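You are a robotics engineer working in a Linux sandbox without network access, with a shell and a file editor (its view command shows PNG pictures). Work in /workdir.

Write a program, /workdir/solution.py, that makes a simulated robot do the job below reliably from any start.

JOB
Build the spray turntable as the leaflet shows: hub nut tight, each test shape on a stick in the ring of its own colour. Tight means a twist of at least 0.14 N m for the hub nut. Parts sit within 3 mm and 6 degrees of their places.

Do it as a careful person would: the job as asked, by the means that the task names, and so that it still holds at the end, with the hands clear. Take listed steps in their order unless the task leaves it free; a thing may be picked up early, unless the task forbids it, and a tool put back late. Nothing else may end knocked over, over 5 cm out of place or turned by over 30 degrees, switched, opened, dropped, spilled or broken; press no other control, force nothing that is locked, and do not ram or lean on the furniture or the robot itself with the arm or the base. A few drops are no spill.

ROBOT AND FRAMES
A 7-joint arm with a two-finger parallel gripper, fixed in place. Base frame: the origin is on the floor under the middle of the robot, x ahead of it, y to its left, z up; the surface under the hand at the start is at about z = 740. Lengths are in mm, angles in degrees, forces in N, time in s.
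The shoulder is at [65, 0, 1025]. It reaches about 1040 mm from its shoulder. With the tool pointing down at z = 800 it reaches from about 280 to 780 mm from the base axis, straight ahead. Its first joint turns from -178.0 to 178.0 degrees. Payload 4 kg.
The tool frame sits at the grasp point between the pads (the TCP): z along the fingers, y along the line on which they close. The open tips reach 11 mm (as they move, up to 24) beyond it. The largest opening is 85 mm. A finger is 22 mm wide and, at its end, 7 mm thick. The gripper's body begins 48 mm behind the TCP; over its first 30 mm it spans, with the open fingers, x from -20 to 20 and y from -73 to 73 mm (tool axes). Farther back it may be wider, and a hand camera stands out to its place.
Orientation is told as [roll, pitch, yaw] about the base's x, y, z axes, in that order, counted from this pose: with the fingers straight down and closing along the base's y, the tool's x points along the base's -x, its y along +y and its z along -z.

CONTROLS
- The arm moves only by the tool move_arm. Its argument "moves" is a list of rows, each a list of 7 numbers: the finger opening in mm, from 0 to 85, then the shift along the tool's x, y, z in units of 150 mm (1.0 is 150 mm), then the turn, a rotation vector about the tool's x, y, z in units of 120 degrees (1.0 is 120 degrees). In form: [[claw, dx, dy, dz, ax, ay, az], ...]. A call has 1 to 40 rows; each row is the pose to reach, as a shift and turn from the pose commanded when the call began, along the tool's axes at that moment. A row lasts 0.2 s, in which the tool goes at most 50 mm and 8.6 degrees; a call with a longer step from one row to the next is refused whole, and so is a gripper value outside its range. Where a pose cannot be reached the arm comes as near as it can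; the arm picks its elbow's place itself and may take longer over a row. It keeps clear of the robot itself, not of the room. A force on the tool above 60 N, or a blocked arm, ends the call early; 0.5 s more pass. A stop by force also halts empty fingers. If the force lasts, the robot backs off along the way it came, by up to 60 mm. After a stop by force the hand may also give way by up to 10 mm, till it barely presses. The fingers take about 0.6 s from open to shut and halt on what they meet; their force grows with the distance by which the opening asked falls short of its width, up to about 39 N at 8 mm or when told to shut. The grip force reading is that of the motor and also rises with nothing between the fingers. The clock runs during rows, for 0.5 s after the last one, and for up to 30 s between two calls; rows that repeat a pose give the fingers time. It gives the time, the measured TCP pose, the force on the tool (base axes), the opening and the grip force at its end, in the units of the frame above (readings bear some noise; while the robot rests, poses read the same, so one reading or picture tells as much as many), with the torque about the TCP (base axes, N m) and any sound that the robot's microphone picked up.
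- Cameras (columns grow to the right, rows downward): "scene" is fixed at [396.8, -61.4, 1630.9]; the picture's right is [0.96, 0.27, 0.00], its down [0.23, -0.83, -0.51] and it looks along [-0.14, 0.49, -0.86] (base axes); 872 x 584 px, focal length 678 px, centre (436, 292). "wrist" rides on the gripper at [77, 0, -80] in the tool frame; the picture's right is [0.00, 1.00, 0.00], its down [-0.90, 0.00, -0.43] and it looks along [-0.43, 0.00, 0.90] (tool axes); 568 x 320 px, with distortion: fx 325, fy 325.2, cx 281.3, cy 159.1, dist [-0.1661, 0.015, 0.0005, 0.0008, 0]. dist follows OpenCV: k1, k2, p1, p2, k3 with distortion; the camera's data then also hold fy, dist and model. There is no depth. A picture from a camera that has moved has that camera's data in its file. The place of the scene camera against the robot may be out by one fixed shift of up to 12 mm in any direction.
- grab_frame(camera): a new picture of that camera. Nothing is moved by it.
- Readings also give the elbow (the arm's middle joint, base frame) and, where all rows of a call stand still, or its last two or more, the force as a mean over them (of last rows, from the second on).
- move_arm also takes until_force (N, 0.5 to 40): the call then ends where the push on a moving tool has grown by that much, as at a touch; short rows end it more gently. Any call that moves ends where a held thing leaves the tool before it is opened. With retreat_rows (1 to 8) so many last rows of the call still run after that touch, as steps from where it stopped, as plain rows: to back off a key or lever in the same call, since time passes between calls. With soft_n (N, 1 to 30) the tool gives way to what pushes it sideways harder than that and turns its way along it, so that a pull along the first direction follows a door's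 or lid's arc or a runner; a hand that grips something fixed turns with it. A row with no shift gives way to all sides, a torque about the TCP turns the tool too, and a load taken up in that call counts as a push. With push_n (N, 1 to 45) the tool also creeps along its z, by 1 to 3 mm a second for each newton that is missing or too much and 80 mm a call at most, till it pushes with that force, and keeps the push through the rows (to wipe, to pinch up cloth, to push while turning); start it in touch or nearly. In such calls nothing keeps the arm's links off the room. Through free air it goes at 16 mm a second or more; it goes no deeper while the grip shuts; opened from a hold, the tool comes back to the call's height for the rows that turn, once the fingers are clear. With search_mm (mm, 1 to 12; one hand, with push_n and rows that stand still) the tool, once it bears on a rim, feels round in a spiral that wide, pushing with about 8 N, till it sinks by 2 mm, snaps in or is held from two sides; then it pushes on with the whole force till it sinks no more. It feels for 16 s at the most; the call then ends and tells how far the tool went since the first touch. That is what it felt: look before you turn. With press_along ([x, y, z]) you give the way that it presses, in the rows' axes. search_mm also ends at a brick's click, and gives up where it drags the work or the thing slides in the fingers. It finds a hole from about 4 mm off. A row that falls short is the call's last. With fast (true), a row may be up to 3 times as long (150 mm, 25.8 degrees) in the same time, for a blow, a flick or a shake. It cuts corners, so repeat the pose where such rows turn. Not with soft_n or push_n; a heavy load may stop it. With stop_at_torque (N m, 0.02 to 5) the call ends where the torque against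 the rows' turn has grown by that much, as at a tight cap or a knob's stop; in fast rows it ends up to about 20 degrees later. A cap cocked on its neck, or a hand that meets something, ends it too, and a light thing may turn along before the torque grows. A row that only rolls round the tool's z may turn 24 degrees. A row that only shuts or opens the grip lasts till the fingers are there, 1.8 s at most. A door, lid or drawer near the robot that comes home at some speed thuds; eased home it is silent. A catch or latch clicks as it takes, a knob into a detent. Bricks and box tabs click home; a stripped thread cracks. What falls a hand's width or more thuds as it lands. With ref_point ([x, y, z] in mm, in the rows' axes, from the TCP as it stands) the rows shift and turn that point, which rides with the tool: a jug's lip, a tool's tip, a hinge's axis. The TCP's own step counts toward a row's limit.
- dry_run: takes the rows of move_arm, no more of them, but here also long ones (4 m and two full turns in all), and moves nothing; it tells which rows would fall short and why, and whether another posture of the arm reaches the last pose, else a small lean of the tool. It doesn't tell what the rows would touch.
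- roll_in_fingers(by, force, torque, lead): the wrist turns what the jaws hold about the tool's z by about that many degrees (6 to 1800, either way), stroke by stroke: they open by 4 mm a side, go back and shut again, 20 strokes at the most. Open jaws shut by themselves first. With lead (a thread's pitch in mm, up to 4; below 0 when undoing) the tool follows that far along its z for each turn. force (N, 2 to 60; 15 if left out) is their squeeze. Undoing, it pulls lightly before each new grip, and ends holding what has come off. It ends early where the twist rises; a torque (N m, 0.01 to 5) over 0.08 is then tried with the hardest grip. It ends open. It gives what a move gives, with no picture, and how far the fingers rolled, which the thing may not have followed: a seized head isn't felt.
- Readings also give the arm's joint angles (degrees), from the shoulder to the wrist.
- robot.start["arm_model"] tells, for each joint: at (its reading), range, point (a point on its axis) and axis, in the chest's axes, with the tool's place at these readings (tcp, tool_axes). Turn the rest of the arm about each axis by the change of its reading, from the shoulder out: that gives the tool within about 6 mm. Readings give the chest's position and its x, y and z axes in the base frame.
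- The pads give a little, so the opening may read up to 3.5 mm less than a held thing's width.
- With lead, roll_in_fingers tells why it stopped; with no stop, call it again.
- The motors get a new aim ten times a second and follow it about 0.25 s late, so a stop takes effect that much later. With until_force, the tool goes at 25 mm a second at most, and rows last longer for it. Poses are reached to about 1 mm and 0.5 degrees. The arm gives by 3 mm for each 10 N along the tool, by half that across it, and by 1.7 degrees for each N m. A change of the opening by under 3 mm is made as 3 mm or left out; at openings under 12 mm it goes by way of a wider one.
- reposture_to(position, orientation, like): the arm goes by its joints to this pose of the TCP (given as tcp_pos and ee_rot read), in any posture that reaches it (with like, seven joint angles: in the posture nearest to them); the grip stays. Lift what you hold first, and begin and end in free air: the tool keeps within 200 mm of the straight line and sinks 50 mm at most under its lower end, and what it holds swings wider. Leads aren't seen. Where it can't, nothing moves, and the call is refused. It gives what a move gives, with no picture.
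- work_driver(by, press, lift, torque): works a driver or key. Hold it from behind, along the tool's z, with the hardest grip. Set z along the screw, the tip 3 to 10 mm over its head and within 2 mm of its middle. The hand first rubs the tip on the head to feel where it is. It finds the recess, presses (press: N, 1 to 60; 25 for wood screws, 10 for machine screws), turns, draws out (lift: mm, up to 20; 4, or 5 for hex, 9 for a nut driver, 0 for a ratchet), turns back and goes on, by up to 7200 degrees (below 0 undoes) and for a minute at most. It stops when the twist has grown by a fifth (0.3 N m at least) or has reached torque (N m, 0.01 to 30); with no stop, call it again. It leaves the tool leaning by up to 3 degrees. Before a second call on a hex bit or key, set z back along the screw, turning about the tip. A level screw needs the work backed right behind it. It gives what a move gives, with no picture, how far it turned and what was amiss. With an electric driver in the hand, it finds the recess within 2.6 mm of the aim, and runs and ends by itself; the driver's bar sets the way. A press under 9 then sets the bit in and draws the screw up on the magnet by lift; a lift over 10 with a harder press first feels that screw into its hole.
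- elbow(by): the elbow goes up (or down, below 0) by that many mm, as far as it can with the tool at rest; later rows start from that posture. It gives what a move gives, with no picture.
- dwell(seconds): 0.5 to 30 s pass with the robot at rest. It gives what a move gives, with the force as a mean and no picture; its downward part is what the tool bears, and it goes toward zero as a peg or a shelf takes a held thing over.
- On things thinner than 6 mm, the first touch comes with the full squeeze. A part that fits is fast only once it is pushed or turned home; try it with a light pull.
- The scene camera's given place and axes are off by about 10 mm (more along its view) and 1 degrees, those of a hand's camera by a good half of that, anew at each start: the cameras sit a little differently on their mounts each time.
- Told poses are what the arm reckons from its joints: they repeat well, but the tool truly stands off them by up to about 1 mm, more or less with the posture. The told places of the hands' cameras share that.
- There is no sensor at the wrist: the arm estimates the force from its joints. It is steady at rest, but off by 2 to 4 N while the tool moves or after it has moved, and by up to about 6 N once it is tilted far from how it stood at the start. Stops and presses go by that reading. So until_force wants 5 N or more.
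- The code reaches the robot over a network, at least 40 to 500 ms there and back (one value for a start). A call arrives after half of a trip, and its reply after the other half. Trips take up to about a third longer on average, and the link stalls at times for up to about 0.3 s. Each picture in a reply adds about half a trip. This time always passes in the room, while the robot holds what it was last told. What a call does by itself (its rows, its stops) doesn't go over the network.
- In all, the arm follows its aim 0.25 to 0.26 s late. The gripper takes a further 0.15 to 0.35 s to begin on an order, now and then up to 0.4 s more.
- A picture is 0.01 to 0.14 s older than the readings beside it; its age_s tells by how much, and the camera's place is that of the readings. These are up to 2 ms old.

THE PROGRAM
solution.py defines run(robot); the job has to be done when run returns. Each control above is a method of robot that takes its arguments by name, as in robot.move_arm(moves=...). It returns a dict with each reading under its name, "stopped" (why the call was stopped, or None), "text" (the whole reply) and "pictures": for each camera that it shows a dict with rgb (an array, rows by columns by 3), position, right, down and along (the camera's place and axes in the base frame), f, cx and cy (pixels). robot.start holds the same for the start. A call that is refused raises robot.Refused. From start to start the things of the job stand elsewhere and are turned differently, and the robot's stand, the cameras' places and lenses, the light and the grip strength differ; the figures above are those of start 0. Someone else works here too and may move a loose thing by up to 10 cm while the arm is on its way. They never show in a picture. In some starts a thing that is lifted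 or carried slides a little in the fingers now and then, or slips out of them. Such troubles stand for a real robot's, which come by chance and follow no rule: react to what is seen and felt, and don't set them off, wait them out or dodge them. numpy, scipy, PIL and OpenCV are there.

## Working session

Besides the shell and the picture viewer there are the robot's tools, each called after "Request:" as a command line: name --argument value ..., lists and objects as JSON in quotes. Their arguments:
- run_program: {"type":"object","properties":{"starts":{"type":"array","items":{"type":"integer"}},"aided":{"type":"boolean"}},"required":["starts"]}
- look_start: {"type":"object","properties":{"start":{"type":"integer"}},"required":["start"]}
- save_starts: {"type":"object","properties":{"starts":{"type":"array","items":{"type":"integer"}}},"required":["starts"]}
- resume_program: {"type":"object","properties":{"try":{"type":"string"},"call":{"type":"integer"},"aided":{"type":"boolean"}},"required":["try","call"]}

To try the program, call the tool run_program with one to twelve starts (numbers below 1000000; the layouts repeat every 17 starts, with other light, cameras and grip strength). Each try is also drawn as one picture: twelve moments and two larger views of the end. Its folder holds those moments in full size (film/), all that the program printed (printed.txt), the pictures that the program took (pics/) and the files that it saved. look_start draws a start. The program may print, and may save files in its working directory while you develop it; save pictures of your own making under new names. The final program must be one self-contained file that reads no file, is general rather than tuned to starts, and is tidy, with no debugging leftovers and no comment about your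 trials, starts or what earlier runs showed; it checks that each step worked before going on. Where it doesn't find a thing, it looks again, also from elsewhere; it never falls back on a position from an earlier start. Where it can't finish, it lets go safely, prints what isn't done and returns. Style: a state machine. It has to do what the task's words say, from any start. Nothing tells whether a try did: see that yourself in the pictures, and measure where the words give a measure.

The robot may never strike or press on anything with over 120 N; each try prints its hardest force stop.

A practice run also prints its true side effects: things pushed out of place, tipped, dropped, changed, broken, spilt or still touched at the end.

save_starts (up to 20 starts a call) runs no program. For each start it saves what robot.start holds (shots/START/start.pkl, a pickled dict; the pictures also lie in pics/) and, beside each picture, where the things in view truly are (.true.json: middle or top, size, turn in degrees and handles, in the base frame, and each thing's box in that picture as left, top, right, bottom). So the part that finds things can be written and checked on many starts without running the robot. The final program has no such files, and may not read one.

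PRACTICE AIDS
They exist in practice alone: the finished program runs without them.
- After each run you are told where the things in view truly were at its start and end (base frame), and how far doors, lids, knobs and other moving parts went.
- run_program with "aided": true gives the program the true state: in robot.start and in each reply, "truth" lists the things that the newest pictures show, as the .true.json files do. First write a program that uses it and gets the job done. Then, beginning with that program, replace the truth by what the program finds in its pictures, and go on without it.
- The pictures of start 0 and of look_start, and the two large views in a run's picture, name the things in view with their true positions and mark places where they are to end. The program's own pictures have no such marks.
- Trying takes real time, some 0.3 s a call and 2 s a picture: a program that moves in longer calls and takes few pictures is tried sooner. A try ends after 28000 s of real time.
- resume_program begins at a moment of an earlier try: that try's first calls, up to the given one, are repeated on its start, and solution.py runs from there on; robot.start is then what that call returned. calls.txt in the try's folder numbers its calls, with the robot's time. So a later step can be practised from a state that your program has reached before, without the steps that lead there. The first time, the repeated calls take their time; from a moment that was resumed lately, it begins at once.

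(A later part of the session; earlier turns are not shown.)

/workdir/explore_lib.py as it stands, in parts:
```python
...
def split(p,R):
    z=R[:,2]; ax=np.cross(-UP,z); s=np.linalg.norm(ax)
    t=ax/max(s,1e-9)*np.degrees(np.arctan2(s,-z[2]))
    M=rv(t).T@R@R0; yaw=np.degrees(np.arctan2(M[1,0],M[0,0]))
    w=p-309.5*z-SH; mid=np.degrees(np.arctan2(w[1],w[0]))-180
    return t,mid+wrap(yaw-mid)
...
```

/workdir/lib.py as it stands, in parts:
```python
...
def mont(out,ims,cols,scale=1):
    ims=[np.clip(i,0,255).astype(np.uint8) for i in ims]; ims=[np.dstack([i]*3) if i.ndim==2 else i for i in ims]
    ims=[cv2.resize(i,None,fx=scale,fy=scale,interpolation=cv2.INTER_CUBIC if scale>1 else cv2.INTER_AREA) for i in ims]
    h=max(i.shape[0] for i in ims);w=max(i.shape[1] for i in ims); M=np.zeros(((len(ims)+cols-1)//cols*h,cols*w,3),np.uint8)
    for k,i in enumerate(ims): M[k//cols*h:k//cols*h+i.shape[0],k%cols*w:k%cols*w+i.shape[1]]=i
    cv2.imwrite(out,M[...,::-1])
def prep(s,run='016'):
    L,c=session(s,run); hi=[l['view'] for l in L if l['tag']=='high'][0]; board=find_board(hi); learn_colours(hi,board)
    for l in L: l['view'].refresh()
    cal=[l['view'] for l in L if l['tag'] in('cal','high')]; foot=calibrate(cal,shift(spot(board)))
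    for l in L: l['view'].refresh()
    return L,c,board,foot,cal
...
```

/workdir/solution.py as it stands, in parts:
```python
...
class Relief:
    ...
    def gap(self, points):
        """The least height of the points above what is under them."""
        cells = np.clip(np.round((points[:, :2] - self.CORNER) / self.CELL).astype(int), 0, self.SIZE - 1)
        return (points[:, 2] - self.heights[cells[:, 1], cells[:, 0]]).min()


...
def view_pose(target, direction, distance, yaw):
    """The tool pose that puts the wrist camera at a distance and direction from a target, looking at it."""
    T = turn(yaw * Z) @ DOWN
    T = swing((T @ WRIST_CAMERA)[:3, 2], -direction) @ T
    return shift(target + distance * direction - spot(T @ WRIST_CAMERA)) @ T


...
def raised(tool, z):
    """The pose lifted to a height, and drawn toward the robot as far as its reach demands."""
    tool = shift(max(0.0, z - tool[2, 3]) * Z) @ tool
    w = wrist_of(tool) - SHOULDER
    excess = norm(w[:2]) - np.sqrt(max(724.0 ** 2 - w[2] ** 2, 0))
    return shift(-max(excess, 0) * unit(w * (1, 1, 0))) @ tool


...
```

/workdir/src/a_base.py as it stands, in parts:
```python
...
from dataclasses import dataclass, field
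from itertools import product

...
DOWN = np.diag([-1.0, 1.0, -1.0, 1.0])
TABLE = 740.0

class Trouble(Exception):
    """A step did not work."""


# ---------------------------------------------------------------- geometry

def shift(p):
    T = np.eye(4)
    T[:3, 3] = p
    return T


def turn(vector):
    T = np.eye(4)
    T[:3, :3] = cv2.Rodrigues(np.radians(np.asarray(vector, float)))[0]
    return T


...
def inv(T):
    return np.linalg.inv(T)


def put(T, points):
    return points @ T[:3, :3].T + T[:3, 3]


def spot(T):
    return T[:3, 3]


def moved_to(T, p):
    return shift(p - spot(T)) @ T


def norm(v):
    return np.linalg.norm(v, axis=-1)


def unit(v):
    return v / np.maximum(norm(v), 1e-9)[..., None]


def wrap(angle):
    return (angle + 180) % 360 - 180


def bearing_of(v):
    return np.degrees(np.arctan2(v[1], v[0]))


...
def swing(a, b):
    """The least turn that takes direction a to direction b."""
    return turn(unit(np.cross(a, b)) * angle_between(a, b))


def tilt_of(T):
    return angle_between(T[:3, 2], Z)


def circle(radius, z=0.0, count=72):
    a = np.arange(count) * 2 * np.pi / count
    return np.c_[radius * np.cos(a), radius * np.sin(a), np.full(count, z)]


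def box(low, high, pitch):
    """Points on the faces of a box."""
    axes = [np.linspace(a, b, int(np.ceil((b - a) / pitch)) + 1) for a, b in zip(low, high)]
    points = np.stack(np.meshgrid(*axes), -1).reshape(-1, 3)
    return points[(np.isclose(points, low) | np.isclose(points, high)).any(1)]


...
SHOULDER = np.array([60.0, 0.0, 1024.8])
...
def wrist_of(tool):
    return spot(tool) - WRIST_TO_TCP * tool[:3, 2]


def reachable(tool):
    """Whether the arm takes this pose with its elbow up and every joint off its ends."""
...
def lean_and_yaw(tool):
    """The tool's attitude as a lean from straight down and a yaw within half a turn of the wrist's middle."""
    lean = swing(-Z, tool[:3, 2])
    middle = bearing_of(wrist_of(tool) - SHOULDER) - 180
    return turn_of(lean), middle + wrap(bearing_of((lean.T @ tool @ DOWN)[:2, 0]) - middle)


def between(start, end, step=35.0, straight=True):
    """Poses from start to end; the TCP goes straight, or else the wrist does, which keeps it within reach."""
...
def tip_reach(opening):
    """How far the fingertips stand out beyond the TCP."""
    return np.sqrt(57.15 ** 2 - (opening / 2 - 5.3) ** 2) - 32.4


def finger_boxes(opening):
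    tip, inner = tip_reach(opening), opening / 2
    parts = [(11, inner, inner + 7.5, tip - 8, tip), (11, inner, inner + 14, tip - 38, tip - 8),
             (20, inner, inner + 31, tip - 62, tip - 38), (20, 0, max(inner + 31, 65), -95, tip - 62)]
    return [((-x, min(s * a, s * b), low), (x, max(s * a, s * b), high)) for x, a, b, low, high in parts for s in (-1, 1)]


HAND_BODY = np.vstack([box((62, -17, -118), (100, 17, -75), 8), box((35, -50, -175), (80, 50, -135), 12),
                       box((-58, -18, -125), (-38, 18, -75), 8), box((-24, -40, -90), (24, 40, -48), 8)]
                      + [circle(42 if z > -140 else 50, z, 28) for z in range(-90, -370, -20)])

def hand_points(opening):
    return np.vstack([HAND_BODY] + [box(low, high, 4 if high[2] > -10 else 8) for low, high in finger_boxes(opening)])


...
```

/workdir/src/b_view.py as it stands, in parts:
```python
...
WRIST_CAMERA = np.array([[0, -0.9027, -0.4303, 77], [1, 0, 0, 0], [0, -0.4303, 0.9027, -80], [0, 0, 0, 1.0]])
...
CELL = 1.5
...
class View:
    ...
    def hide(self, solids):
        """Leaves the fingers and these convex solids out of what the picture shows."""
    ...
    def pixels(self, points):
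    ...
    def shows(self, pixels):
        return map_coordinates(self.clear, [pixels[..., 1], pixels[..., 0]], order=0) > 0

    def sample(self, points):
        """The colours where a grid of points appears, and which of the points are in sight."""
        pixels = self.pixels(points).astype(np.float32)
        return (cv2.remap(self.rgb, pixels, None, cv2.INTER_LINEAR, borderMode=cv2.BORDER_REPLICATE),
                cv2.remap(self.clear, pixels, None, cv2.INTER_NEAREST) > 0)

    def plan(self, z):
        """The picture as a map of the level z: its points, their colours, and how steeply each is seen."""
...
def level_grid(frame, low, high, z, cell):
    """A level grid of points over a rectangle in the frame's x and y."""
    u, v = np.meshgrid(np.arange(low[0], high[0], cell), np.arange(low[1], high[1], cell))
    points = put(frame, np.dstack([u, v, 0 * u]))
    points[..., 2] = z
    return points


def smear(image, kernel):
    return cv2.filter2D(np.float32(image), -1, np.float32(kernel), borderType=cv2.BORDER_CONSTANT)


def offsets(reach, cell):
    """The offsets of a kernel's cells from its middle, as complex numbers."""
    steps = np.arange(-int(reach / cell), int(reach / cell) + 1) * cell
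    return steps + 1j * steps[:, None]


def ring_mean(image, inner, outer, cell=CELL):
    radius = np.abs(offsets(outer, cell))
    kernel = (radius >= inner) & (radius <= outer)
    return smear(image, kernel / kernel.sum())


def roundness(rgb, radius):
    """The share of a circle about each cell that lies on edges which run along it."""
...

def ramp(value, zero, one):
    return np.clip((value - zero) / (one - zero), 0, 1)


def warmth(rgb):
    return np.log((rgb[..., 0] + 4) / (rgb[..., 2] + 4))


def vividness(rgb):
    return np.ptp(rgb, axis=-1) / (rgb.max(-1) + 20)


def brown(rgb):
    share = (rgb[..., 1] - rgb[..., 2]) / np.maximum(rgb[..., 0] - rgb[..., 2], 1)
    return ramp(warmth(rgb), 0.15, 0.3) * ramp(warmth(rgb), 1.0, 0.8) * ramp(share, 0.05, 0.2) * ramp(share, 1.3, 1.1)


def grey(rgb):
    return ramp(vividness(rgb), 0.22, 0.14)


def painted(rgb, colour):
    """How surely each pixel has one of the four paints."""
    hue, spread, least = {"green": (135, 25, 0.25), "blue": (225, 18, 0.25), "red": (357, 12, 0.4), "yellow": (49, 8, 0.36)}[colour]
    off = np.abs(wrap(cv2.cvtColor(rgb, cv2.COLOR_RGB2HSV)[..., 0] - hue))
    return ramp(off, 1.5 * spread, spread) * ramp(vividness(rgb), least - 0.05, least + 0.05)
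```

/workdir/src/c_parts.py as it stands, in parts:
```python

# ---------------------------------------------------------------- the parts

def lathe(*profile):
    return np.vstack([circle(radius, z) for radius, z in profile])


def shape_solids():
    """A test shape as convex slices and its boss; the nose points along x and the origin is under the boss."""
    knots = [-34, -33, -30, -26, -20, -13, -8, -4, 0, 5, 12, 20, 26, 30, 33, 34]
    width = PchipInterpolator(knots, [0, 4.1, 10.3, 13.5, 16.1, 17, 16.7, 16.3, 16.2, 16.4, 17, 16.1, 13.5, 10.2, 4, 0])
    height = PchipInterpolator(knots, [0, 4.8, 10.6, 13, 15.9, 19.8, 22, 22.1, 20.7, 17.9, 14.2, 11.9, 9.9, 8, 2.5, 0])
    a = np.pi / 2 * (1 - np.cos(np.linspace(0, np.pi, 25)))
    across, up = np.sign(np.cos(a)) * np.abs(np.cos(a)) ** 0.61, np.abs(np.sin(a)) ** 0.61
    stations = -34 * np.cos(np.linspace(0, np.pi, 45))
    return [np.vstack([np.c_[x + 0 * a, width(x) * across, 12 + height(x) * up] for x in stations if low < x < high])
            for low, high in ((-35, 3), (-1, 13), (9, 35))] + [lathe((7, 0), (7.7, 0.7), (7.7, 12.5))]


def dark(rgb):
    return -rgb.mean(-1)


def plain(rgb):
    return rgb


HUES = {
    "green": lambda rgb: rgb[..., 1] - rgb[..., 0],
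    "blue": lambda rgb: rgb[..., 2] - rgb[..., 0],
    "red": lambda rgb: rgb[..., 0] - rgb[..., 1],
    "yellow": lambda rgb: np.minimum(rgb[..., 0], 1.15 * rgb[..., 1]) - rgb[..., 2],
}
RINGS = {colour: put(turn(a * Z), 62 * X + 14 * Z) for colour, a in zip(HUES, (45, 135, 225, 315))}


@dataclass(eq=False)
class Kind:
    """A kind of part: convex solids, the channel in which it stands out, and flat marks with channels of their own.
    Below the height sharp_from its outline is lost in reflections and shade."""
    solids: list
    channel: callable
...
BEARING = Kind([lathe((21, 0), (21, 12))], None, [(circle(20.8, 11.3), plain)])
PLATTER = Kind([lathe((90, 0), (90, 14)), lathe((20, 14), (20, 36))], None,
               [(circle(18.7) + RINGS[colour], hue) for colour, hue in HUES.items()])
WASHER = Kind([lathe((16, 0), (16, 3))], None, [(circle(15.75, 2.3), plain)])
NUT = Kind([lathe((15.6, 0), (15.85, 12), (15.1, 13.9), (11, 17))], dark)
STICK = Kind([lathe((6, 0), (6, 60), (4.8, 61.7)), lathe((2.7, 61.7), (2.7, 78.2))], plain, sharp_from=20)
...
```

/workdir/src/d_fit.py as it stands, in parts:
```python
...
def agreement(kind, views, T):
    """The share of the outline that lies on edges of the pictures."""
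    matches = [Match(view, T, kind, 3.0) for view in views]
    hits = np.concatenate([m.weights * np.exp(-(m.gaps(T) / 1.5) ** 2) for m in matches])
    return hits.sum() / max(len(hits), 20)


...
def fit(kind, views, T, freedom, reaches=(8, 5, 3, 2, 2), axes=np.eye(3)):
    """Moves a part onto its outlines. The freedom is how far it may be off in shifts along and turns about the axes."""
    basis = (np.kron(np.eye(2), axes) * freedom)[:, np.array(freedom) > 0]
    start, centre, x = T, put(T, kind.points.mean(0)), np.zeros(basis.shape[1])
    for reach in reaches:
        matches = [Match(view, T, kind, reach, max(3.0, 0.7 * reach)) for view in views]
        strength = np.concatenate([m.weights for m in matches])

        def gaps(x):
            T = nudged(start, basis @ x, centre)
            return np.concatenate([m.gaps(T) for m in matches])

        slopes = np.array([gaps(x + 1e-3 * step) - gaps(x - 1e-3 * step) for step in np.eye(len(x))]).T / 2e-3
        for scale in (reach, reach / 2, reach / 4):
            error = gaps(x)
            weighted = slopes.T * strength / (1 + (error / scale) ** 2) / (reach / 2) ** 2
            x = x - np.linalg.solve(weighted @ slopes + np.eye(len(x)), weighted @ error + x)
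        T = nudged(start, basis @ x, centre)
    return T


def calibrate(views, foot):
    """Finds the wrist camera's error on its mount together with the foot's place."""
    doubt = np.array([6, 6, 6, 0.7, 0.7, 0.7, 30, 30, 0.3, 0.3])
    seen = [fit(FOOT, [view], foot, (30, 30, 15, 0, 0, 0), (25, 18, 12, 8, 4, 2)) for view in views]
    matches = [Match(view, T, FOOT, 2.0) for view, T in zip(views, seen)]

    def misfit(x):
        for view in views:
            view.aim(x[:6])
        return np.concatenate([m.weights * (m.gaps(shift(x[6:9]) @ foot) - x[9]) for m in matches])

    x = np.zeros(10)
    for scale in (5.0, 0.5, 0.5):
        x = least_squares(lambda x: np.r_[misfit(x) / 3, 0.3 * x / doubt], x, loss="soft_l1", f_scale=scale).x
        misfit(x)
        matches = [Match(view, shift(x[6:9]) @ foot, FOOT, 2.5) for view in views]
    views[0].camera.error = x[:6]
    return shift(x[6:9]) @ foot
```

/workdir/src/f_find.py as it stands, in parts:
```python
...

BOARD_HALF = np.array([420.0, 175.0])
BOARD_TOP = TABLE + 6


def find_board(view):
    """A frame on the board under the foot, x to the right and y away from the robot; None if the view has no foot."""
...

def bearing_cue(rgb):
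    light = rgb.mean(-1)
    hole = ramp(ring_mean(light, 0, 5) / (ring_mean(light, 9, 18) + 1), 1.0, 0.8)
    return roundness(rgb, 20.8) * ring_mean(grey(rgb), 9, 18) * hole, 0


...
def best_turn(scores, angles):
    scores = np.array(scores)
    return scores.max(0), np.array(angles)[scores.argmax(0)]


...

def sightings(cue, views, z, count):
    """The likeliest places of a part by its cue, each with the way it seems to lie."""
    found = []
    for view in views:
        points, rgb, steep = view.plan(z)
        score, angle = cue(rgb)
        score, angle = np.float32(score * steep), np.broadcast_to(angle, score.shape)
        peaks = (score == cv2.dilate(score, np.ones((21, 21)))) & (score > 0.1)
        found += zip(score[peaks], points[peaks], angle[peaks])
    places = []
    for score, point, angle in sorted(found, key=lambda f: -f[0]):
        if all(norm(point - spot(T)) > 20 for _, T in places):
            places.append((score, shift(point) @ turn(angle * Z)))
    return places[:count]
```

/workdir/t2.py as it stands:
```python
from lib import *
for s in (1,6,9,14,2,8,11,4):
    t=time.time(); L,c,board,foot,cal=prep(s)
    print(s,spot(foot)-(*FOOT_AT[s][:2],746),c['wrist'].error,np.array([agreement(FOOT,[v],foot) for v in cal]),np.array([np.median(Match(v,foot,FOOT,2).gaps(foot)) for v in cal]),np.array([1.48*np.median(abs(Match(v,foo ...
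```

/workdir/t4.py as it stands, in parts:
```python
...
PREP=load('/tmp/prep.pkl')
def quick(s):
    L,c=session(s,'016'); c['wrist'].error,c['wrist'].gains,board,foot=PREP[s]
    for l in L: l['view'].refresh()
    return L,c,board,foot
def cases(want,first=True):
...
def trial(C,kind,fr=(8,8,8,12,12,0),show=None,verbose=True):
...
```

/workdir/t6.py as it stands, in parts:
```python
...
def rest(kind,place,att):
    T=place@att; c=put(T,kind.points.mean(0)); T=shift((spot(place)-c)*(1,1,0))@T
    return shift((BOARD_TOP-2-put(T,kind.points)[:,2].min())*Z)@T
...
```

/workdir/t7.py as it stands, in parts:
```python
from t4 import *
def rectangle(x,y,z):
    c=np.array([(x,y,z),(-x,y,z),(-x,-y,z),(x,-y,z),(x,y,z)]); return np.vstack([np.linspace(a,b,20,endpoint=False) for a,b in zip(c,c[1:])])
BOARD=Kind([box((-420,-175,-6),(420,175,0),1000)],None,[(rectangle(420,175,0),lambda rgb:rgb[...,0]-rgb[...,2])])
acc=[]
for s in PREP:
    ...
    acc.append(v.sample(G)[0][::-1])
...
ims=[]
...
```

View /workdir/v/a.png

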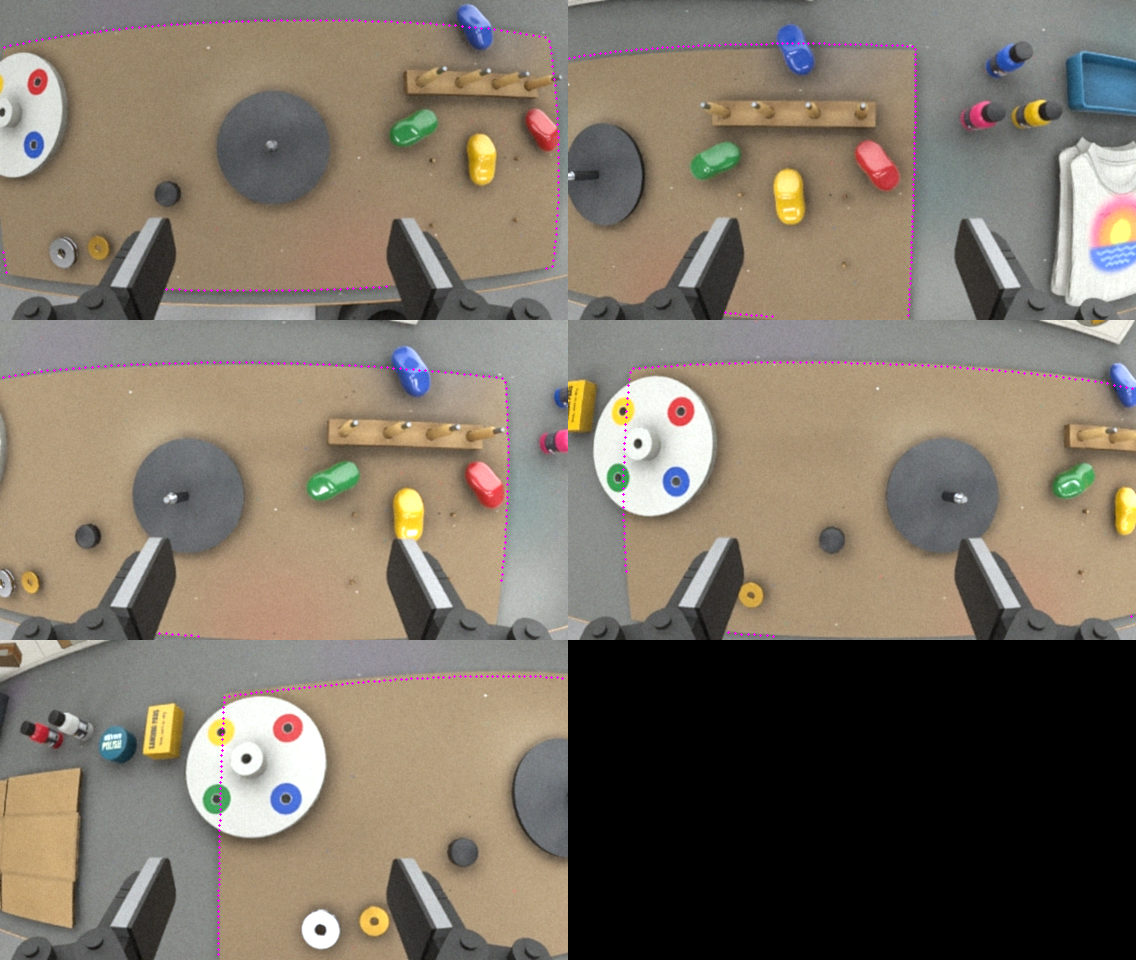

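```bash
cd /workdir; cat > t8.py <<'EOF'
exec(open('t7.py').read().split('acc=[]')[0])
L,c,board,foot=quick(4); V=[l['view'] for l in L if l['tag'] in('survey','high')]
T=moved_to(board,spot(foot))@shift(-10*Y); print(bearing_of(T[:2,0]),c['wrist'].error)
for r in (25,15,8,8,4,3):
    T=fit(BOARD,V,T,(10,10,0,0,0,4),(r,)); print(r,spot(inv(T)@foot),'%.2f'%bearing_of(T[:2,0]),'%.2f'%agreement(BOARD,V,T))
for v in V:
    U=fit(BOARD,[v],T,(10,10,10,0,0,4),(10,6,3)); print(spot(inv(U)@foot),'%.2f'%bearing_of(U[:2,0]),'%.2f'%agreement(BOARD,[v],U))
EOF
python t8.py
```

```text
-89.1540680503126 [-0.38 -0.48 -8.82 -0.24  0.24 -1.18]
25 [-0.78 10.37  0.  ] -89.53 0.45
15 [-0.91 10.23  0.  ] -89.42 0.47
8 [-0.97 10.12  0.  ] -89.37 0.48
8 [-0.96 10.13  0.  ] -89.37 0.48
4 [-0.96 10.12  0.  ] -89.29 0.49
3 [-0.9   9.96  0.  ] -89.14 0.51
[-1.39 10.05  0.64] -88.87 0.93
[-1.25 16.08  2.43] -88.90 0.87
[-1.29 12.17  0.6 ] -88.86 0.90
[-0.83  7.53  0.34] -88.89 0.83
[-1.78  4.35 -2.83] -88.82 0.79
```

```bash
cd /workdir; sed -i "s/if l\['tag'\] in('cal','high')\]/if l['tag'] in('cal','high','survey')]/" lib.py; rm /tmp/prep.pkl; python t7.py; python t2.py; python - <<'EOF'
from t4 import *
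for n,k,fr in (('thrust bearing',BEARING,(8,8,8,12,12,0)),('hub nut',NUT,(8,8,8,12,12,0)),('washer',WASHER,(8,8,8,0,0,0)),('platter',PLATTER,(8,8,8,3,3,10)),('holding stick',STICK,(8,8,2,5,5,0))):
    trial(list(cases(n)),k,fr,verbose=False)
EOF
```

```text
1 [ 0.23 10.2   0.  ] -44.98 0.92
6 [-0.48 10.36  0.  ] -45.03 0.82
9 [ 0.04 10.24  0.  ] -45.03 0.91
14 [-0.12 10.14  0.  ] -44.99 0.95
2 [-0.23 10.09  0.  ] -90.03 0.77
8 [-0.07 10.28  0.  ] -44.94 0.86
11 [-0.35 10.34  0.  ] -89.95 0.91
4 [-0.06 10.22  0.  ] -90.02 0.86
1 [-0.14  0.69  0.21] [-2.38  2.51  0.32 -0.36  0.57 -0.51] [0.99 0.99 0.99 0.99 0.99 0.99 0.95 0.99 0.98 0.61] [-0.03 -0.03  0.05 -0.01 -0.07 -0.12 -0.32 -0.07  0.08 -0.13] [0.15 0.14 0.19 0.17 0.12 0.19 0.48 0.15 0.19 0.41] 0.9
6 [ 0.3   0.22 -0.02] [-1.59  3.92 -0.36  0.11  0.28 -0.11] [0.98 0.79 0.96 0.97 0.97 0.98 0.94 0.99 0.98 0.95] [ 0.02 -0.02  0.07  0.15 -0.    0.11 -0.28 -0.09  0.11  0.27] [0.21 1.   0.35 0.32 0.28 0.19 0.41 0.19 0.23 0.4 ] 0.8
9 [-0.45 -0.81 -0.38] [ 1.59  4.96 -0.8   0.02  0.28  0.2 ] [0.99 0.97 0.99 1.   0.99 0.99 0.97 0.99 0.99 0.99] [-0.09 -0.18 -0.07 -0.03 -0.05 -0.05 -0.22 -0.06 -0.05  0.11] [0.2  0.31 0.12 0.1  0.14 0.11 0.33 0.13 0.2  0.17] 0.8
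14 [ 0.21  0.17 -0.74] [ -0.6   -1.62 -13.11   0.31   0.33  -0.  ] [0.99 0.99 0.98 0.98 0.97 0.98 0.95 0.98 0.99 0.98] [ 0.03 -0.05 -0.03 -0.02  0.09  0.   -0.32  0.1   0.02  0.17] [0.13 0.14 0.2  0.24 0.3  0.26 0.47 0.23 0.15 0.25] 0.8
2 [ 0.3  -0.36 -0.22] [-2.09 -6.03  7.73 -0.07  0.43  0.28] [0.98 0.99 0.98 0.97 0.98 0.96 0.95 0.99 0.99 0.39] [ 0.07 -0.02  0.05 -0.02  0.1   0.19 -0.28  0.05  0.06  0.24] [0.28 0.16 0.22 0.3  0.22 0.31 0.47 0.16 0.13 0.35] 0.8
8 [-0.37  0.87 -0.31] [-2.85  0.99 -3.8   0.05 -0.4   0.24] [0.95 0.97 0.97 0.98 0.98 0.98 0.98 0.99 0.95 0.96] [-0.24 -0.15 -0.16 -0.01  0.06 -0.04 -0.13  0.04  0.02 -0.01] [0.37 0.26 0.27 0.2  0.23 0.21 0.26 0.19 0.33 0.43] 0.8
11 [-0.11 -0.11 -0.19] [-9.13  2.27 -3.25  0.28 -0.24 -1.11] [0.99 0.99 0.99 0.98 0.99 0.99 0.95 0.99 0.99 0.98] [ 0.07 -0.03 -0.02 -0.01  0.1   0.04 -0.25 -0.05  0.02  0.01] [0.17 0.14 0.13 0.25 0.2  0.17 0.37 0.12 0.12 0.18] 0.8
4 [ 0.16 -0.29  0.11] [-0.23 -0.79 -8.74 -0.31  0.18 -0.07] [0.96 0.96 0.93 0.97 0.95 0.93 0.97 0.98 0.43] [-0.03  0.01 -0.14  0.02  0.01 -0.33 -0.08  0.07  0.02] [0.36 0.25 0.45 0.23 0.37 0.49 0.26 0.19 0.32] 0.7
mean [ 0.28  0.17 -0.04  0.43  0.89  0.09] rms [0.45 0.37 0.27 0.86]
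mean [ 0.17  0.2   0.26  0.82  0.89 -0.02] rms [0.43 0.52 0.55 0.95]
mean [0.27 0.19 0.35 0.   0.9  0.09] rms [0.38 0.3  0.56 0.  ]
mean [-0.25  0.17  0.25  0.11  0.96 -0.05] rms [0.47 0.32 0.62 0.12]
mean [ 0.27  0.08 -0.2   0.39  0.79  0.03] rms [0.36 0.67 0.41 0.44]
```

```bash
cd /workdir; python - <<'EOF'
s=open('src/a_base.py').read()
s=s.replace('''(20, 0, max(inner + 31, 65), -95, tip - 62)]''','''(20, 12, max(inner + 31, 65), -95, tip - 62)]''')
s=s.replace('''def box(low, high, pitch):
    """Points on the faces of a box."""''','''def box(low, high, pitch=np.inf):
    """Points on the faces of a box."""''').replace('int(np.ceil((b - a) / pitch)) + 1)','max(1, int(np.ceil((b - a) / pitch))) + 1)')
s=s.replace('''def hand_points(opening):
    return np.vstack([HAND_BODY] + [box(low, high, 4 if high[2] > -10 else 8) for low, high in finger_boxes(opening)])''','''def hand_points(*openings):
    fingers = [box(low, high, 4 if high[2] > -10 else 8) for opening in openings for low, high in finger_boxes(opening)]
    return np.vstack([HAND_BODY] + fingers)''')
s=s.replace('''class Trouble(Exception):
    """A step did not work."""
''','''class Trouble(Exception):
    """A step did not work."""


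def require(condition, complaint):
    if not condition:
        raise Trouble(complaint)
''')
open('src/a_base.py','w').write(s)

s=open('src/f_find.py').read()
cues=s[s.index('def bearing_cue'):s.index('def sightings')]
open('src/c_parts.py','w').write('''

# ---------------------------------------------------------------- the parts

def lathe(*profile):
    return np.vstack([circle(radius, z) for radius, z in profile])


def shape_solids():
    """A test shape as convex slices and its boss; the nose points along x and the origin is under the boss."""
    knots = [-34, -33, -30, -26, -20, -13, -8, -4, 0, 5, 12, 20, 26, 30, 33, 34]
    width = PchipInterpolator(knots, [0, 4.1, 10.3, 13.5, 16.1, 17, 16.7, 16.3, 16.2, 16.4, 17, 16.1, 13.5, 10.2, 4, 0])
    height = PchipInterpolator(knots, [0, 4.8, 10.6, 13, 15.9, 19.8, 22, 22.1, 20.7, 17.9, 14.2, 11.9, 9.9, 8, 2.5, 0])
    a = np.pi / 2 * (1 - np.cos(np.linspace(0, np.pi, 25)))
    across, up = np.sign(np.cos(a)) * np.abs(np.cos(a)) ** 0.61, np.abs(np.sin(a)) ** 0.61
    stations = -34 * np.cos(np.linspace(0, np.pi, 45))
    return [np.vstack([np.c_[x + 0 * a, width(x) * across, 12 + height(x) * up] for x in stations if low < x < high])
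            for low, high in ((-35, 3), (-1, 13), (9, 35))] + [lathe((7, 0), (7.7, 0.7), (7.7, 12.5))]


def dark(rgb):
    return -rgb.mean(-1)


def plain(rgb):
    return rgb


HUES = {
    "green": lambda rgb: rgb[..., 1] - rgb[..., 0],
    "blue": lambda rgb: rgb[..., 2] - rgb[..., 0],
    "red": lambda rgb: rgb[..., 0] - rgb[..., 1],
    "yellow": lambda rgb: np.minimum(rgb[..., 0], 1.15 * rgb[..., 1]) - rgb[..., 2],
}
RINGS = {colour: put(turn(a * Z), 62 * X + 14 * Z) for colour, a in zip(HUES, (45, 135, 225, 315))}


def bearing_cue(rgb):
    light = rgb.mean(-1)
    hole = ramp(ring_mean(light, 0, 5) / (ring_mean(light, 9, 18) + 1), 1.0, 0.8)
    return roundness(rgb, 20.8) * ring_mean(grey(rgb), 9, 18) * hole, 0


def washer_cue(rgb):
    brass = np.maximum(ramp(warmth(rgb), 0.55, 0.8), ramp(rgb[..., 1], 200, 220) * ramp(warmth(rgb), 0.05, 0.15))
    return roundness(rgb, 15.8) * ring_mean(brass, 7, 13) * ramp(roundness(rgb, 4.5), 0.1, 0.3), 0


def nut_cue(rgb):
    return roundness(rgb, 16.3) * ring_mean(grey(rgb) * ramp(rgb.mean(-1), 125, 95), 0, 13), 0


def platter_cue(rgb):
    rings = {colour: ring_mean(painted(rgb, colour), 8, 17) for colour in RINGS}

    def score(a):
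        steps = {colour: np.int32(np.round(put(turn(a * Z), at)[1::-1] / CELL)) for colour, at in RINGS.items()}
        return ramp(sum(np.roll(rings[colour], -steps[colour], (0, 1)) for colour in RINGS), 1.5, 4)

    return best_turn(score, range(0, 360, 5))


def shape_cue(rgb, colour):
    def oval(x, y, grown):
        return np.abs(x / (33 + grown)) ** 3 + np.abs(y / (16 + grown)) ** 3 < 1

    return patch_cue(painted(rgb, colour), oval, 46, range(0, 180, 15))


def stick_cue(rgb):
    def bar(x, y, grown):
        return (np.abs(x) < 30 + grown) & (np.abs(y) < 5 + grown / 2)

    return patch_cue(ramp(HUES["yellow"](rgb), 52, 75) * brown(rgb), bar, 42, range(0, 180, 10))


@dataclass
class Grip:
    """A way to hold a part: the pads shut to its width with their centre on the point hold, and must cover a share
    of the contact points. They close across the part's axis from one of the given sides."""
    width: float
    hold: np.ndarray
    contact: np.ndarray
    share: float
    sides: tuple = tuple(range(0, 360, 15))
    seating_tilt: float = 55.0


def round_grip(width, hold, low, high, share, **more):
    return Grip(width, hold * Z, np.linspace(low * Z, high * Z, 21), share, **more)


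@dataclass(eq=False)
class Kind:
    """A kind of part: convex solids, the channel in which their outline stands out above the height sharp_from,
    flat marks with channels of their own, the cue that finds it, its grips and the attitudes in which it comes to rest.
    Seated, it reaches entry mm over or into its carrier."""
    solids: list
    channel: callable = None
    marks: list = field(default_factory=list)
    sharp_from: float = -np.inf
    cue: callable = None
    grips: list = field(default_factory=list)
    rests: tuple = (0,)
    entry: float = 0.0
    round: bool = True

    def __post_init__(self):
        self.points = np.vstack(self.solids)
        self.middle = (self.points.min(0) + self.points.max(0)) / 2
        self.radius = norm(self.points[:, :2]).max()
        self.bulk = np.vstack([self.points[::3] * (k, k, 1) for k in np.linspace(1, 0, int(self.radius / 15) + 2)])


FOOT = Kind([lathe((70, 0), (70, 10))], HUES["blue"], sharp_from=9.9)
SPINDLE = [lathe((50, 0), (50, 14)), lathe((28, 0), (28, 17)), lathe((6, 0), (6, 80))]
BEARING = Kind([lathe((21, 0), (21, 12))], marks=[(circle(20.8, 11.3), plain)], cue=bearing_cue,
               grips=[round_grip(41.6, 9.5, 1, 11, 0.5)], entry=63)
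PLATTER = Kind([lathe((90, 0), (90, 14)), lathe((20, 14), (20, 36))], cue=platter_cue,
               marks=[(circle(18.7) + RINGS[colour], hue) for colour, hue in HUES.items()],
               grips=[round_grip(39.5, 24, 15, 35, 0.6)], entry=51)
WASHER = Kind([lathe((16, 0), (16, 3))], marks=[(circle(15.75, 2.3), plain)], cue=washer_cue,
              grips=[round_grip(31, 7, 0.5, 2.5, 0.3, seating_tilt=15)], entry=14)
NUT = Kind([lathe((15.6, 0), (15.85, 12), (15.1, 13.9), (11, 17))], dark, cue=nut_cue,
           grips=[round_grip(31.7, 12, 2, 13, 0.5, seating_tilt=0.1)], entry=11)
STICK = Kind([lathe((6, 0), (6, 60), (4.8, 61.7)), lathe((2.7, 61.7), (2.7, 78.2))], plain, sharp_from=20, cue=stick_cue,
             grips=[round_grip(12, 45, 30, 60, 0.25)], rests=(90,), entry=14)
SHAPE_GRIPS = [Grip(34, 13.5 * Z, np.linspace(13 * Z - 9 * X, 13 * Z + 9 * X, 21), 0.9, (0, 180), 27),
               Grip(68, 14 * Z, put(shift(13 * Z) @ turn(90 * Y), circle(3)), 1.0, (90, 270), -1)]
SHAPES = {colour: Kind(shape_solids(), hue, cue=partial(shape_cue, colour=colour), grips=SHAPE_GRIPS,
                       rests=(0, 53, -53, 115, -115, 180), entry=12, round=False) for colour, hue in HUES.items()}

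BOARD_HALF = np.array([420.0, 175.0])
BOARD_TOP = TABLE + 6
BOARD_RIM = np.vstack([np.linspace(a, b, 20, endpoint=False) for a, b in pairwise(
    np.array([(1, 1, 0), (-1, 1, 0), (-1, -1, 0), (1, -1, 0), (1, 1, 0)]) * (*BOARD_HALF, 0))])
BOARD = Kind([np.vstack([BOARD_RIM, BOARD_RIM - 6 * Z])], marks=[(BOARD_RIM, lambda rgb: rgb[..., 0] - rgb[..., 2])])
RACK_HOLES = [shift((u, 90, 0)) for u in (187, 242, 297, 352)]
FIXTURES = ([box((170, 75, 0), (370, 105, 14)), box((-242, -125, 0), (-228, -111, 8))]
            + [lathe((3, 0), (3, 14)) + (u, v, 0) for u in (207.5, 335) for v in (-8, -92)])
''')
s=open('src/a_base.py').read()
s=s.replace('from itertools import product','from functools import partial\nfrom itertools import product')
s=s.replace('''def circle(radius''','''def pairwise(items):
    return zip(items, items[1:])


def circle(radius''')
open('src/a_base.py','w').write(s)
s=open('src/b_view.py').read()
s=s.replace('''def ramp(value''','''def best_turn(score, angles):
    """For each cell, the best of the scores at these angles, and that angle."""
    scores = np.array([score(a) for a in angles], np.float32)
    return scores.max(0), np.array(angles)[scores.argmax(0)]


def patch_cue(mask, patch, reach, angles):
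    """How well the mask fills a patch and leaves its border empty, and which way the patch then lies."""
    def score(a):
        at = offsets(reach, CELL) * np.exp(-1j * np.radians(a))
        inside = patch(at.real, at.imag, 0)
        border = patch(at.real, at.imag, 10) & ~inside
        return smear(mask, inside / inside.sum() - border / border.sum())

    return best_turn(score, angles)


def ramp(value''')
open('src/b_view.py','w').write(s)
s=open('src/f_find.py').read()
s=s[:s.index('def bearing_cue')].replace('''BOARD_HALF = np.array([420.0, 175.0])
BOARD_TOP = TABLE + 6


''','')+'''def sightings(cue, views, z, count, least=0.1):
    """The likeliest places at the level z by a cue, each turned the way that the thing seems to lie."""
    found = []
    for view in views:
        points, rgb, steep = view.plan(z)
        score, angle = cue(rgb)
        score, angle = np.float32(score * steep), np.broadcast_to(angle, score.shape)
        peaks = (score == cv2.dilate(score, np.ones((21, 21)))) & (score > least)
        found += zip(score[peaks], points[peaks], angle[peaks])
    places = []
    for _, point, angle in sorted(found, key=lambda f: -f[0]):
        if len(places) < count and all(norm(point - spot(T)) > 20 for T in places):
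            places.append(shift(point) @ turn(angle * Z))
    return places


def rested(kind, T, place, level):
    """The part in the attitude T with its middle over a place and its lowest point on a level."""
    T = shift((place - put(T, kind.middle)) * (1, 1, 0)) @ T
    return shift((level - put(T, kind.points)[:, 2].min()) * Z) @ T


def resting_poses(kind, place, level):
    attitudes = [turn(yaw * Z) @ turn(roll * X) for roll in kind.rests
                 for yaw in ((0, 180) if not kind.round else (90, 270) if roll else (0,))]
    return [rested(kind, place @ T, spot(place), level) for T in attitudes]


def views_on(views, point, count=4):
    """The views that show a point most steeply."""
    showing = [view for view in views if view.shows(view.pixels(point[None]))[0]]
    return sorted(showing, key=lambda view: -unit(spot(view.pose) - point)[2])[:count]


def leaflet_cue(rgb, yaw):
    def bottom(x, y, grown):
        return (np.abs(x) < 210 + grown) & (y > -grown) & (y < 12)

    return patch_cue(grey(rgb) * ramp(rgb.mean(-1), 165, 185), bottom, 222, yaw + np.arange(-12, 12.1, 1.5))


def leaflet_solids(frame, half_width):
    """A sheet that stands on the frame's x axis and leans back toward its y."""
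    return [put(frame, box((-half_width, 0.57 * z, 0), (half_width, 0.57 * z + 200, z + 8))) for z in range(0, 270, 8)]


def find_clutter(views, board, known):
    """Points on top of whatever stands round the board: every place where no view shows the bare table."""
    points = level_grid(board, (-900, -185), (900, 900), TABLE + 3, 3)
    bare = Relief(spot(board), known, margin=9).under(points.reshape(-1, 3)).reshape(points.shape[:2]) > TABLE
    for view in views:
        rgb, seen = view.sample(points)
        bare |= seen & (vividness(rgb) < 0.25) & (np.abs(rgb.mean(-1) - 120) < 60)
    return points[cv2.morphologyEx(np.uint8(~bare), cv2.MORPH_OPEN, np.ones((3, 3))) > 0] + 75 * Z
'''
open('src/f_find.py','w').write(s)
s=open('src/d_fit.py').read()
s=s.replace('put(T, kind.points.mean(0))','put(T, kind.middle)')
s=s.replace('''def calibrate(views''','''def best_fit(kind, views, starts, freedom):
    """The pose that agrees best with the views, from several first guesses."""
    def score(T):
        return -agreement(kind, views, T)

    rough = sorted((fit(kind, views, T, freedom, (8, 5, 3)) for T in starts), key=score)
    return min((fit(kind, views, T, freedom, (4, 3, 2, 2)) for T in rough[:4]), key=score)


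def calibrate(views''')
open('src/d_fit.py','w').write(s)
EOF
cat > src/e_world.py <<'EOF'


# ---------------------------------------------------------------- room to move

class Relief:
    """The height of everything round a centre, from convex solids and single points, grown sideways by a margin."""
    SIZE = 1100

    def __init__(self, centre, solids, points=np.zeros((0, 3)), margin=0.0):
        self.corner = centre[:2] - self.SIZE * CELL / 2
        heights = np.full((self.SIZE, self.SIZE), TABLE, np.float32)
        heights[self.cells(points)] = points[:, 2]
        heights = cv2.dilate(heights, np.ones((3, 3)))
        drawn = np.full_like(heights, TABLE)
        for solid in sorted(solids, key=lambda s: s[:, 2].max()):
            hull = cv2.convexHull(np.int32(np.round(16 * (solid[:, :2] - self.corner) / CELL)))
            cv2.fillConvexPoly(drawn, hull, float(solid[:, 2].max()), shift=4)
        self.heights = cv2.dilate(np.maximum(heights, drawn), np.uint8(np.abs(offsets(margin, CELL)) <= margin))

    def cells(self, points):
        return tuple(np.clip(np.round((points[:, :2] - self.corner) / CELL).astype(int), 0, self.SIZE - 1).T[::-1])

    def under(self, points):
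        return self.heights[self.cells(points)]

    def gap(self, points):
        """The least height of the points above what is under them."""
        return (points[:, 2] - self.under(points)).min()


def view_pose(target, direction, distance, yaw):
    """The tool pose that puts the wrist camera at a distance and direction from a target, looking at it."""
    T = turn(yaw * Z) @ DOWN
    T = swing((T @ WRIST_CAMERA)[:3, 2], -direction) @ T
    return shift(target + distance * direction - spot(T @ WRIST_CAMERA)) @ T


def heading(azimuth, lean):
    return (turn(azimuth * Z) @ turn(lean * Y))[:3, 2]


def raised(tool, z):
    """The pose lifted to a height, and drawn toward the robot as far as its reach demands."""
    tool = shift(max(0.0, z - tool[2, 3]) * Z) @ tool
    w = wrist_of(tool) - SHOULDER
    excess = norm(w[:2]) - np.sqrt(max(728.0 ** 2 - w[2] ** 2, 0))
    return shift(-max(excess, 0) * unit(w * (1, 1, 0))) @ tool


def route(start, end, points, tight, wide):
    """Poses that lead from start to end within reach: clear of the tight relief near the ends, else well above the wide one."""
    def clear(T):
        near = min(norm((spot(T) - spot(stop))[:2]) for stop in (start, end)) < 40
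        return wide.gap(put(T, points)) > 15 or (near and tight.gap(put(T, points)) > least)

    least = min(4.0, *(tight.gap(put(T, points)) - 0.5 for T in (start, end)))
    inward = unit((spot(start) + spot(end)) * (1, 1, 0))
    home = shift(430 * inward + 1030 * Z) @ turn((bearing_of(inward) - 180) * Z) @ DOWN
    ways = [[]] + [[raised(start, z), raised(end, z)] for z in (830, 870, 900, 930, 980, 1060)]
    for way in ways + [[raised(start, z), home, raised(end, z)] for z in (920, 1030)]:
        legs = list(pairwise([start] + way + [end]))
        if all(reachable(T) and clear(T) for leg in legs for T in between(*leg, 15, straight=False)):
            return [T for leg in legs for T in between(*leg, straight=False) + [leg[1]]]
    return None


# ---------------------------------------------------------------- choosing a grasp

STANDOFF = 45.0
PLAY = 12.0


@dataclass
class Plan:
    """How a part is to be held (its pose in the tool's frame) and where it is to go."""
    grip: Grip
    held: np.ndarray
    goal: np.ndarray


def backed(tool, distance=STANDOFF):
    return tool @ shift(-distance * Z)


def strain(tool):
    """How awkward a pose is: its lean, and a little for its yaw away from the wrist's middle."""
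    lean, yaw = lean_and_yaw(tool)
    return norm(lean) + 0.05 * abs(wrap(yaw - bearing_of(wrist_of(tool) - SHOULDER) + 180))


def covered(grip, held):
    x, _, z = put(held, grip.contact).T
    tip = tip_reach(grip.width)
    return np.mean((np.abs(x) < 10.5) & (z < tip - 0.3) & (z > tip - 35)) >= grip.share


def grasps(kind, pose, seating):
    """The grips and tool poses that could take a part, the easiest first."""
    if kind.round and tilt_of(pose) > 3:
        pose = pose @ turn((bearing_of(pose[2, :2])) * Z)
    found = []
    for grip in kind.grips:
        for side, tilt in product(grip.sides, range(-180, 180, 5)):
            tool = pose @ shift(grip.hold) @ turn(side * Z) @ turn(tilt * Y) @ DOWN @ shift((8 - tip_reach(grip.width)) * Z)
            if (not seating or abs(tilt) <= grip.seating_tilt) and tool[2, 2] < -0.45 and abs(tool[2, 1]) < 0.45:
                found.append((strain(tool) + 0.5 * abs(tilt), grip, tool))
    return [(grip, tool) for _, grip, tool in sorted(found, key=lambda f: f[0])]


def plan_move(kind, pose, goals, seating, here, there):
    """A plan that takes a part to one of the goals with the hand clear of the reliefs here and there, or None."""
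    hands = {grip.width: hand_points(grip.width, grip.width + PLAY) for grip in kind.grips}
    rise = (kind.entry if seating else 0) + 12

    def lifted(tool, points, relief):
        return shift(max(0.0, 1 - relief.gap(put(tool, points))) * Z) @ tool

    def workable(tool, points, relief, lift):
        poses = [tool, backed(tool, 15), backed(tool, 30), backed(tool), shift(lift * Z) @ tool]
        return all(reachable(T) for T in poses) and all(relief.gap(put(T, points)) > 0.5 for T in poses)

    for grip, tool in grasps(kind, pose, seating):
        points = hands[grip.width]
        tool = lifted(tool, points, here)
        first = inv(tool) @ pose
        if not (covered(grip, first) and workable(tool, points, here, 25)):
            continue
        for goal in sorted(goals, key=lambda goal: strain(goal @ inv(first))):
            held = inv(lifted(goal @ inv(first), points, there)) @ goal
            if (covered(grip, held) and workable(goal @ inv(held), points, there, rise)
                    and workable(pose @ inv(held), points, here, 25)):
                return Plan(grip, held, goal)
    return None
EOF
cat > build.sh <<'EOF'
#!/bin/bash
cd /workdir
if [ "$1" = final ]; then cat src/[a-y]_*.py | grep -v '#DEV' > solution.py; else cat src/[a-y]_*.py dev.py $1 > solution.py; fi
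python -c "import ast;ast.parse(open('/workdir/solution.py').read())"; wc -l solution.py
EOF
chmod +x build.sh
cat > t9.py <<'EOF'
from t4 import *
ims=[]
for s in PREP:
    L,c,board,foot=quick(s); V=[l['view'] for l in L if l['tag'] in('survey','high')]; t0=time.time()
    B=fit(BOARD,V,moved_to(board,spot(foot))@shift(-10*Y),(10,10,0,0,0,4),(25,15,8,4,3))
    found={}
    for n,kind in [('platter',PLATTER),('bearing',BEARING),('washer',WASHER),('nut',NUT)]+list(SHAPES.items()):
        for v in V: v.hide([put(T,x) for k,T in found.values() for x in k.solids])
        r=[]
        for p in sightings(kind.cue,V,758,3):
            vs=views_on(V,spot(p)); T=best_fit(kind,vs,resting_poses(kind,p,BOARD_TOP+(8 if n=='washer' else -2)),(8,8,5,10,10,10)); r.append((agreement(kind,vs,T),T,len(vs)))
        print(n[:3],' '.join('%.2f/%d'%(a,k) for a,T,k in r),end=' | ')
        if r: found[n]=(kind,max(r,key=lambda x:x[0])[1])
    for v in V: v.hide([])
    print('sticks',[round(agreement(STICK,views_on(V,spot(B@h)+40*Z),fit(STICK,views_on(V,spot(B@h)+40*Z),B@h,(2,2,0,2,2,0),(3,2))),2) for h in RACK_HOLES])
    lf=sightings(partial(leaflet_cue,yaw=bearing_of(B[:2,0])),V[:1]+V[2:4],TABLE,1,0.4)
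    tl=[t for l in L for t in l['truth'] if 'leaflet' in t['name']]
    print('   leaflet',[(spot(inv(B)@T),bearing_of(T[:2,0])) for T in lf],tl[0]['yaw'] if tl else None,'%.1fs'%(time.time()-t0))
    known=[put(B,BOARD.points)]+[put(T,x) for k,T in found.values() for x in k.solids]+(leaflet_solids(lf[0],212) if lf else [])
    cl=find_clutter(V,B,known); R=Relief(spot(B),known,cl,3)
    G=level_grid(B,(-750,-250),(750,400),0,2); ims.append(((R.under(G.reshape(-1,3)).reshape(G.shape[:2])-740)*2.5)[::-1])
mont('v/a.png',ims,2)
EOF
python t9.py
```

```text
pla 0.98/4 | bea 0.94/2 0.60/2 0.64/1 | was 0.95/3 0.54/2 0.48/1 | nut 0.98/2 0.42/1 0.48/1 | gre 0.91/4 | blu 0.92/3 0.59/1 0.83/1 | red 0.74/1 0.84/3 0.39/2 | yel 0.44/2 0.40/2 0.96/2 | sticks [np.float64(0.81), np.float64(0.79), np.float64(0.78), np.float64(0.79)]
   leaflet [] -49.0 13.0s
pla 0.98/3 0.36/2 | bea 0.97/2 0.67/1 0.59/3 | was 0.95/2 0.68/3 0.68/3 | nut 0.98/2 0.30/2 0.66/1 | gre 0.90/2 | blu 0.90/4 0.75/1 0.53/2 | red 0.96/2 0.67/1 0.64/1 | yel 0.97/3 0.64/1 0.85/1 | sticks [np.float64(0.77), np.float64(0.79), np.float64(0.78), np.float64(0.76)]
   leaflet [] -41.0 12.6s
pla 0.98/4 | bea 0.97/2 0.44/1 0.48/1 | was 0.95/3 0.65/4 0.66/4 | nut 0.99/1 0.48/1 0.58/1 | gre 0.86/4 | blu 0.97/1 0.52/1 0.75/1 | Traceback (most recent call last):
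  File "/workdir/t9.py", line 11, in <module>
    vs=views_on(V,spot(p)); T=best_fit(kind,vs,resting_poses(kind,p,BOARD_TOP+(8 if n=='washer' else -2)),(8,8,5,10,10,10)); r.append((agreement(kind,vs,T),T,len(vs)))
                              ~~~~~~~~^^^^^^^^^^^^^^^^^^^^^^^^^^^^^^^^^^^^^^^^^^^^^^^^^^^^^^^^^^^^^^^^^^^^^^^^^^^^^^^^^^^^^
  File "main", line 645, in best_fit
  File "main", line 645, in <genexpr>
  File "main", line 625, in fit
ValueError: need at least one array to concatenate
```

View /workdir/v/a.png

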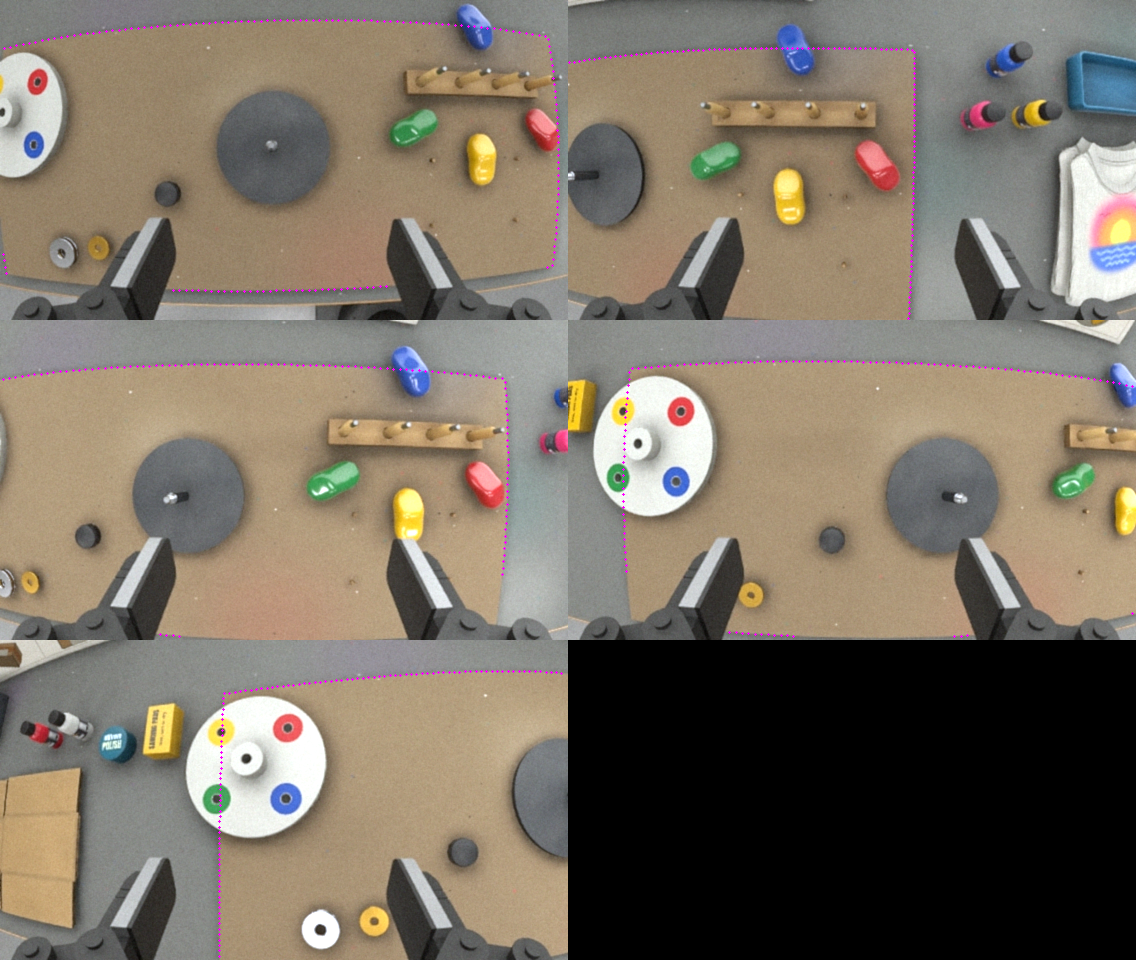

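```bash
cd /workdir; python - <<'EOF'
s=open('src/f_find.py').read()
s=s.replace('''    showing = [view for view in views if view.shows(view.pixels(point[None]))[0]]
    return sorted(showing, key=lambda view: -unit(spot(view.pose) - point)[2])[:count]''','''    showing = [view for view in views if view.shows(view.pixels(point[None]))[0]]
    return sorted(showing or views, key=lambda view: -unit(spot(view.pose) - point)[2])[:count]''')
open('src/f_find.py','w').write(s)
EOF
sed -i "s/print(n\[:3\].*/pass/; s/    print('sticks'.*//" t9.py; python t9.py
```

```text
   leaflet [] -49.0 12.7s
   leaflet [] -41.0 11.5s
   leaflet [] -47.0 11.9s
   leaflet [(array([  9.68, 199.36,  -5.26]), np.float64(-44.991258091863486))] -44.0 14.2s
   leaflet [] -90.0 13.5s
   leaflet [(array([ 91.53, 202.04,  -5.69]), np.float64(-44.93733168529425))] -46.0 14.2s
   leaflet [(array([ 44.25, 219.05,  -5.81]), np.float64(-89.95479937151337))] -90.0 13.8s
   leaflet [] -95.0 13.5s
```

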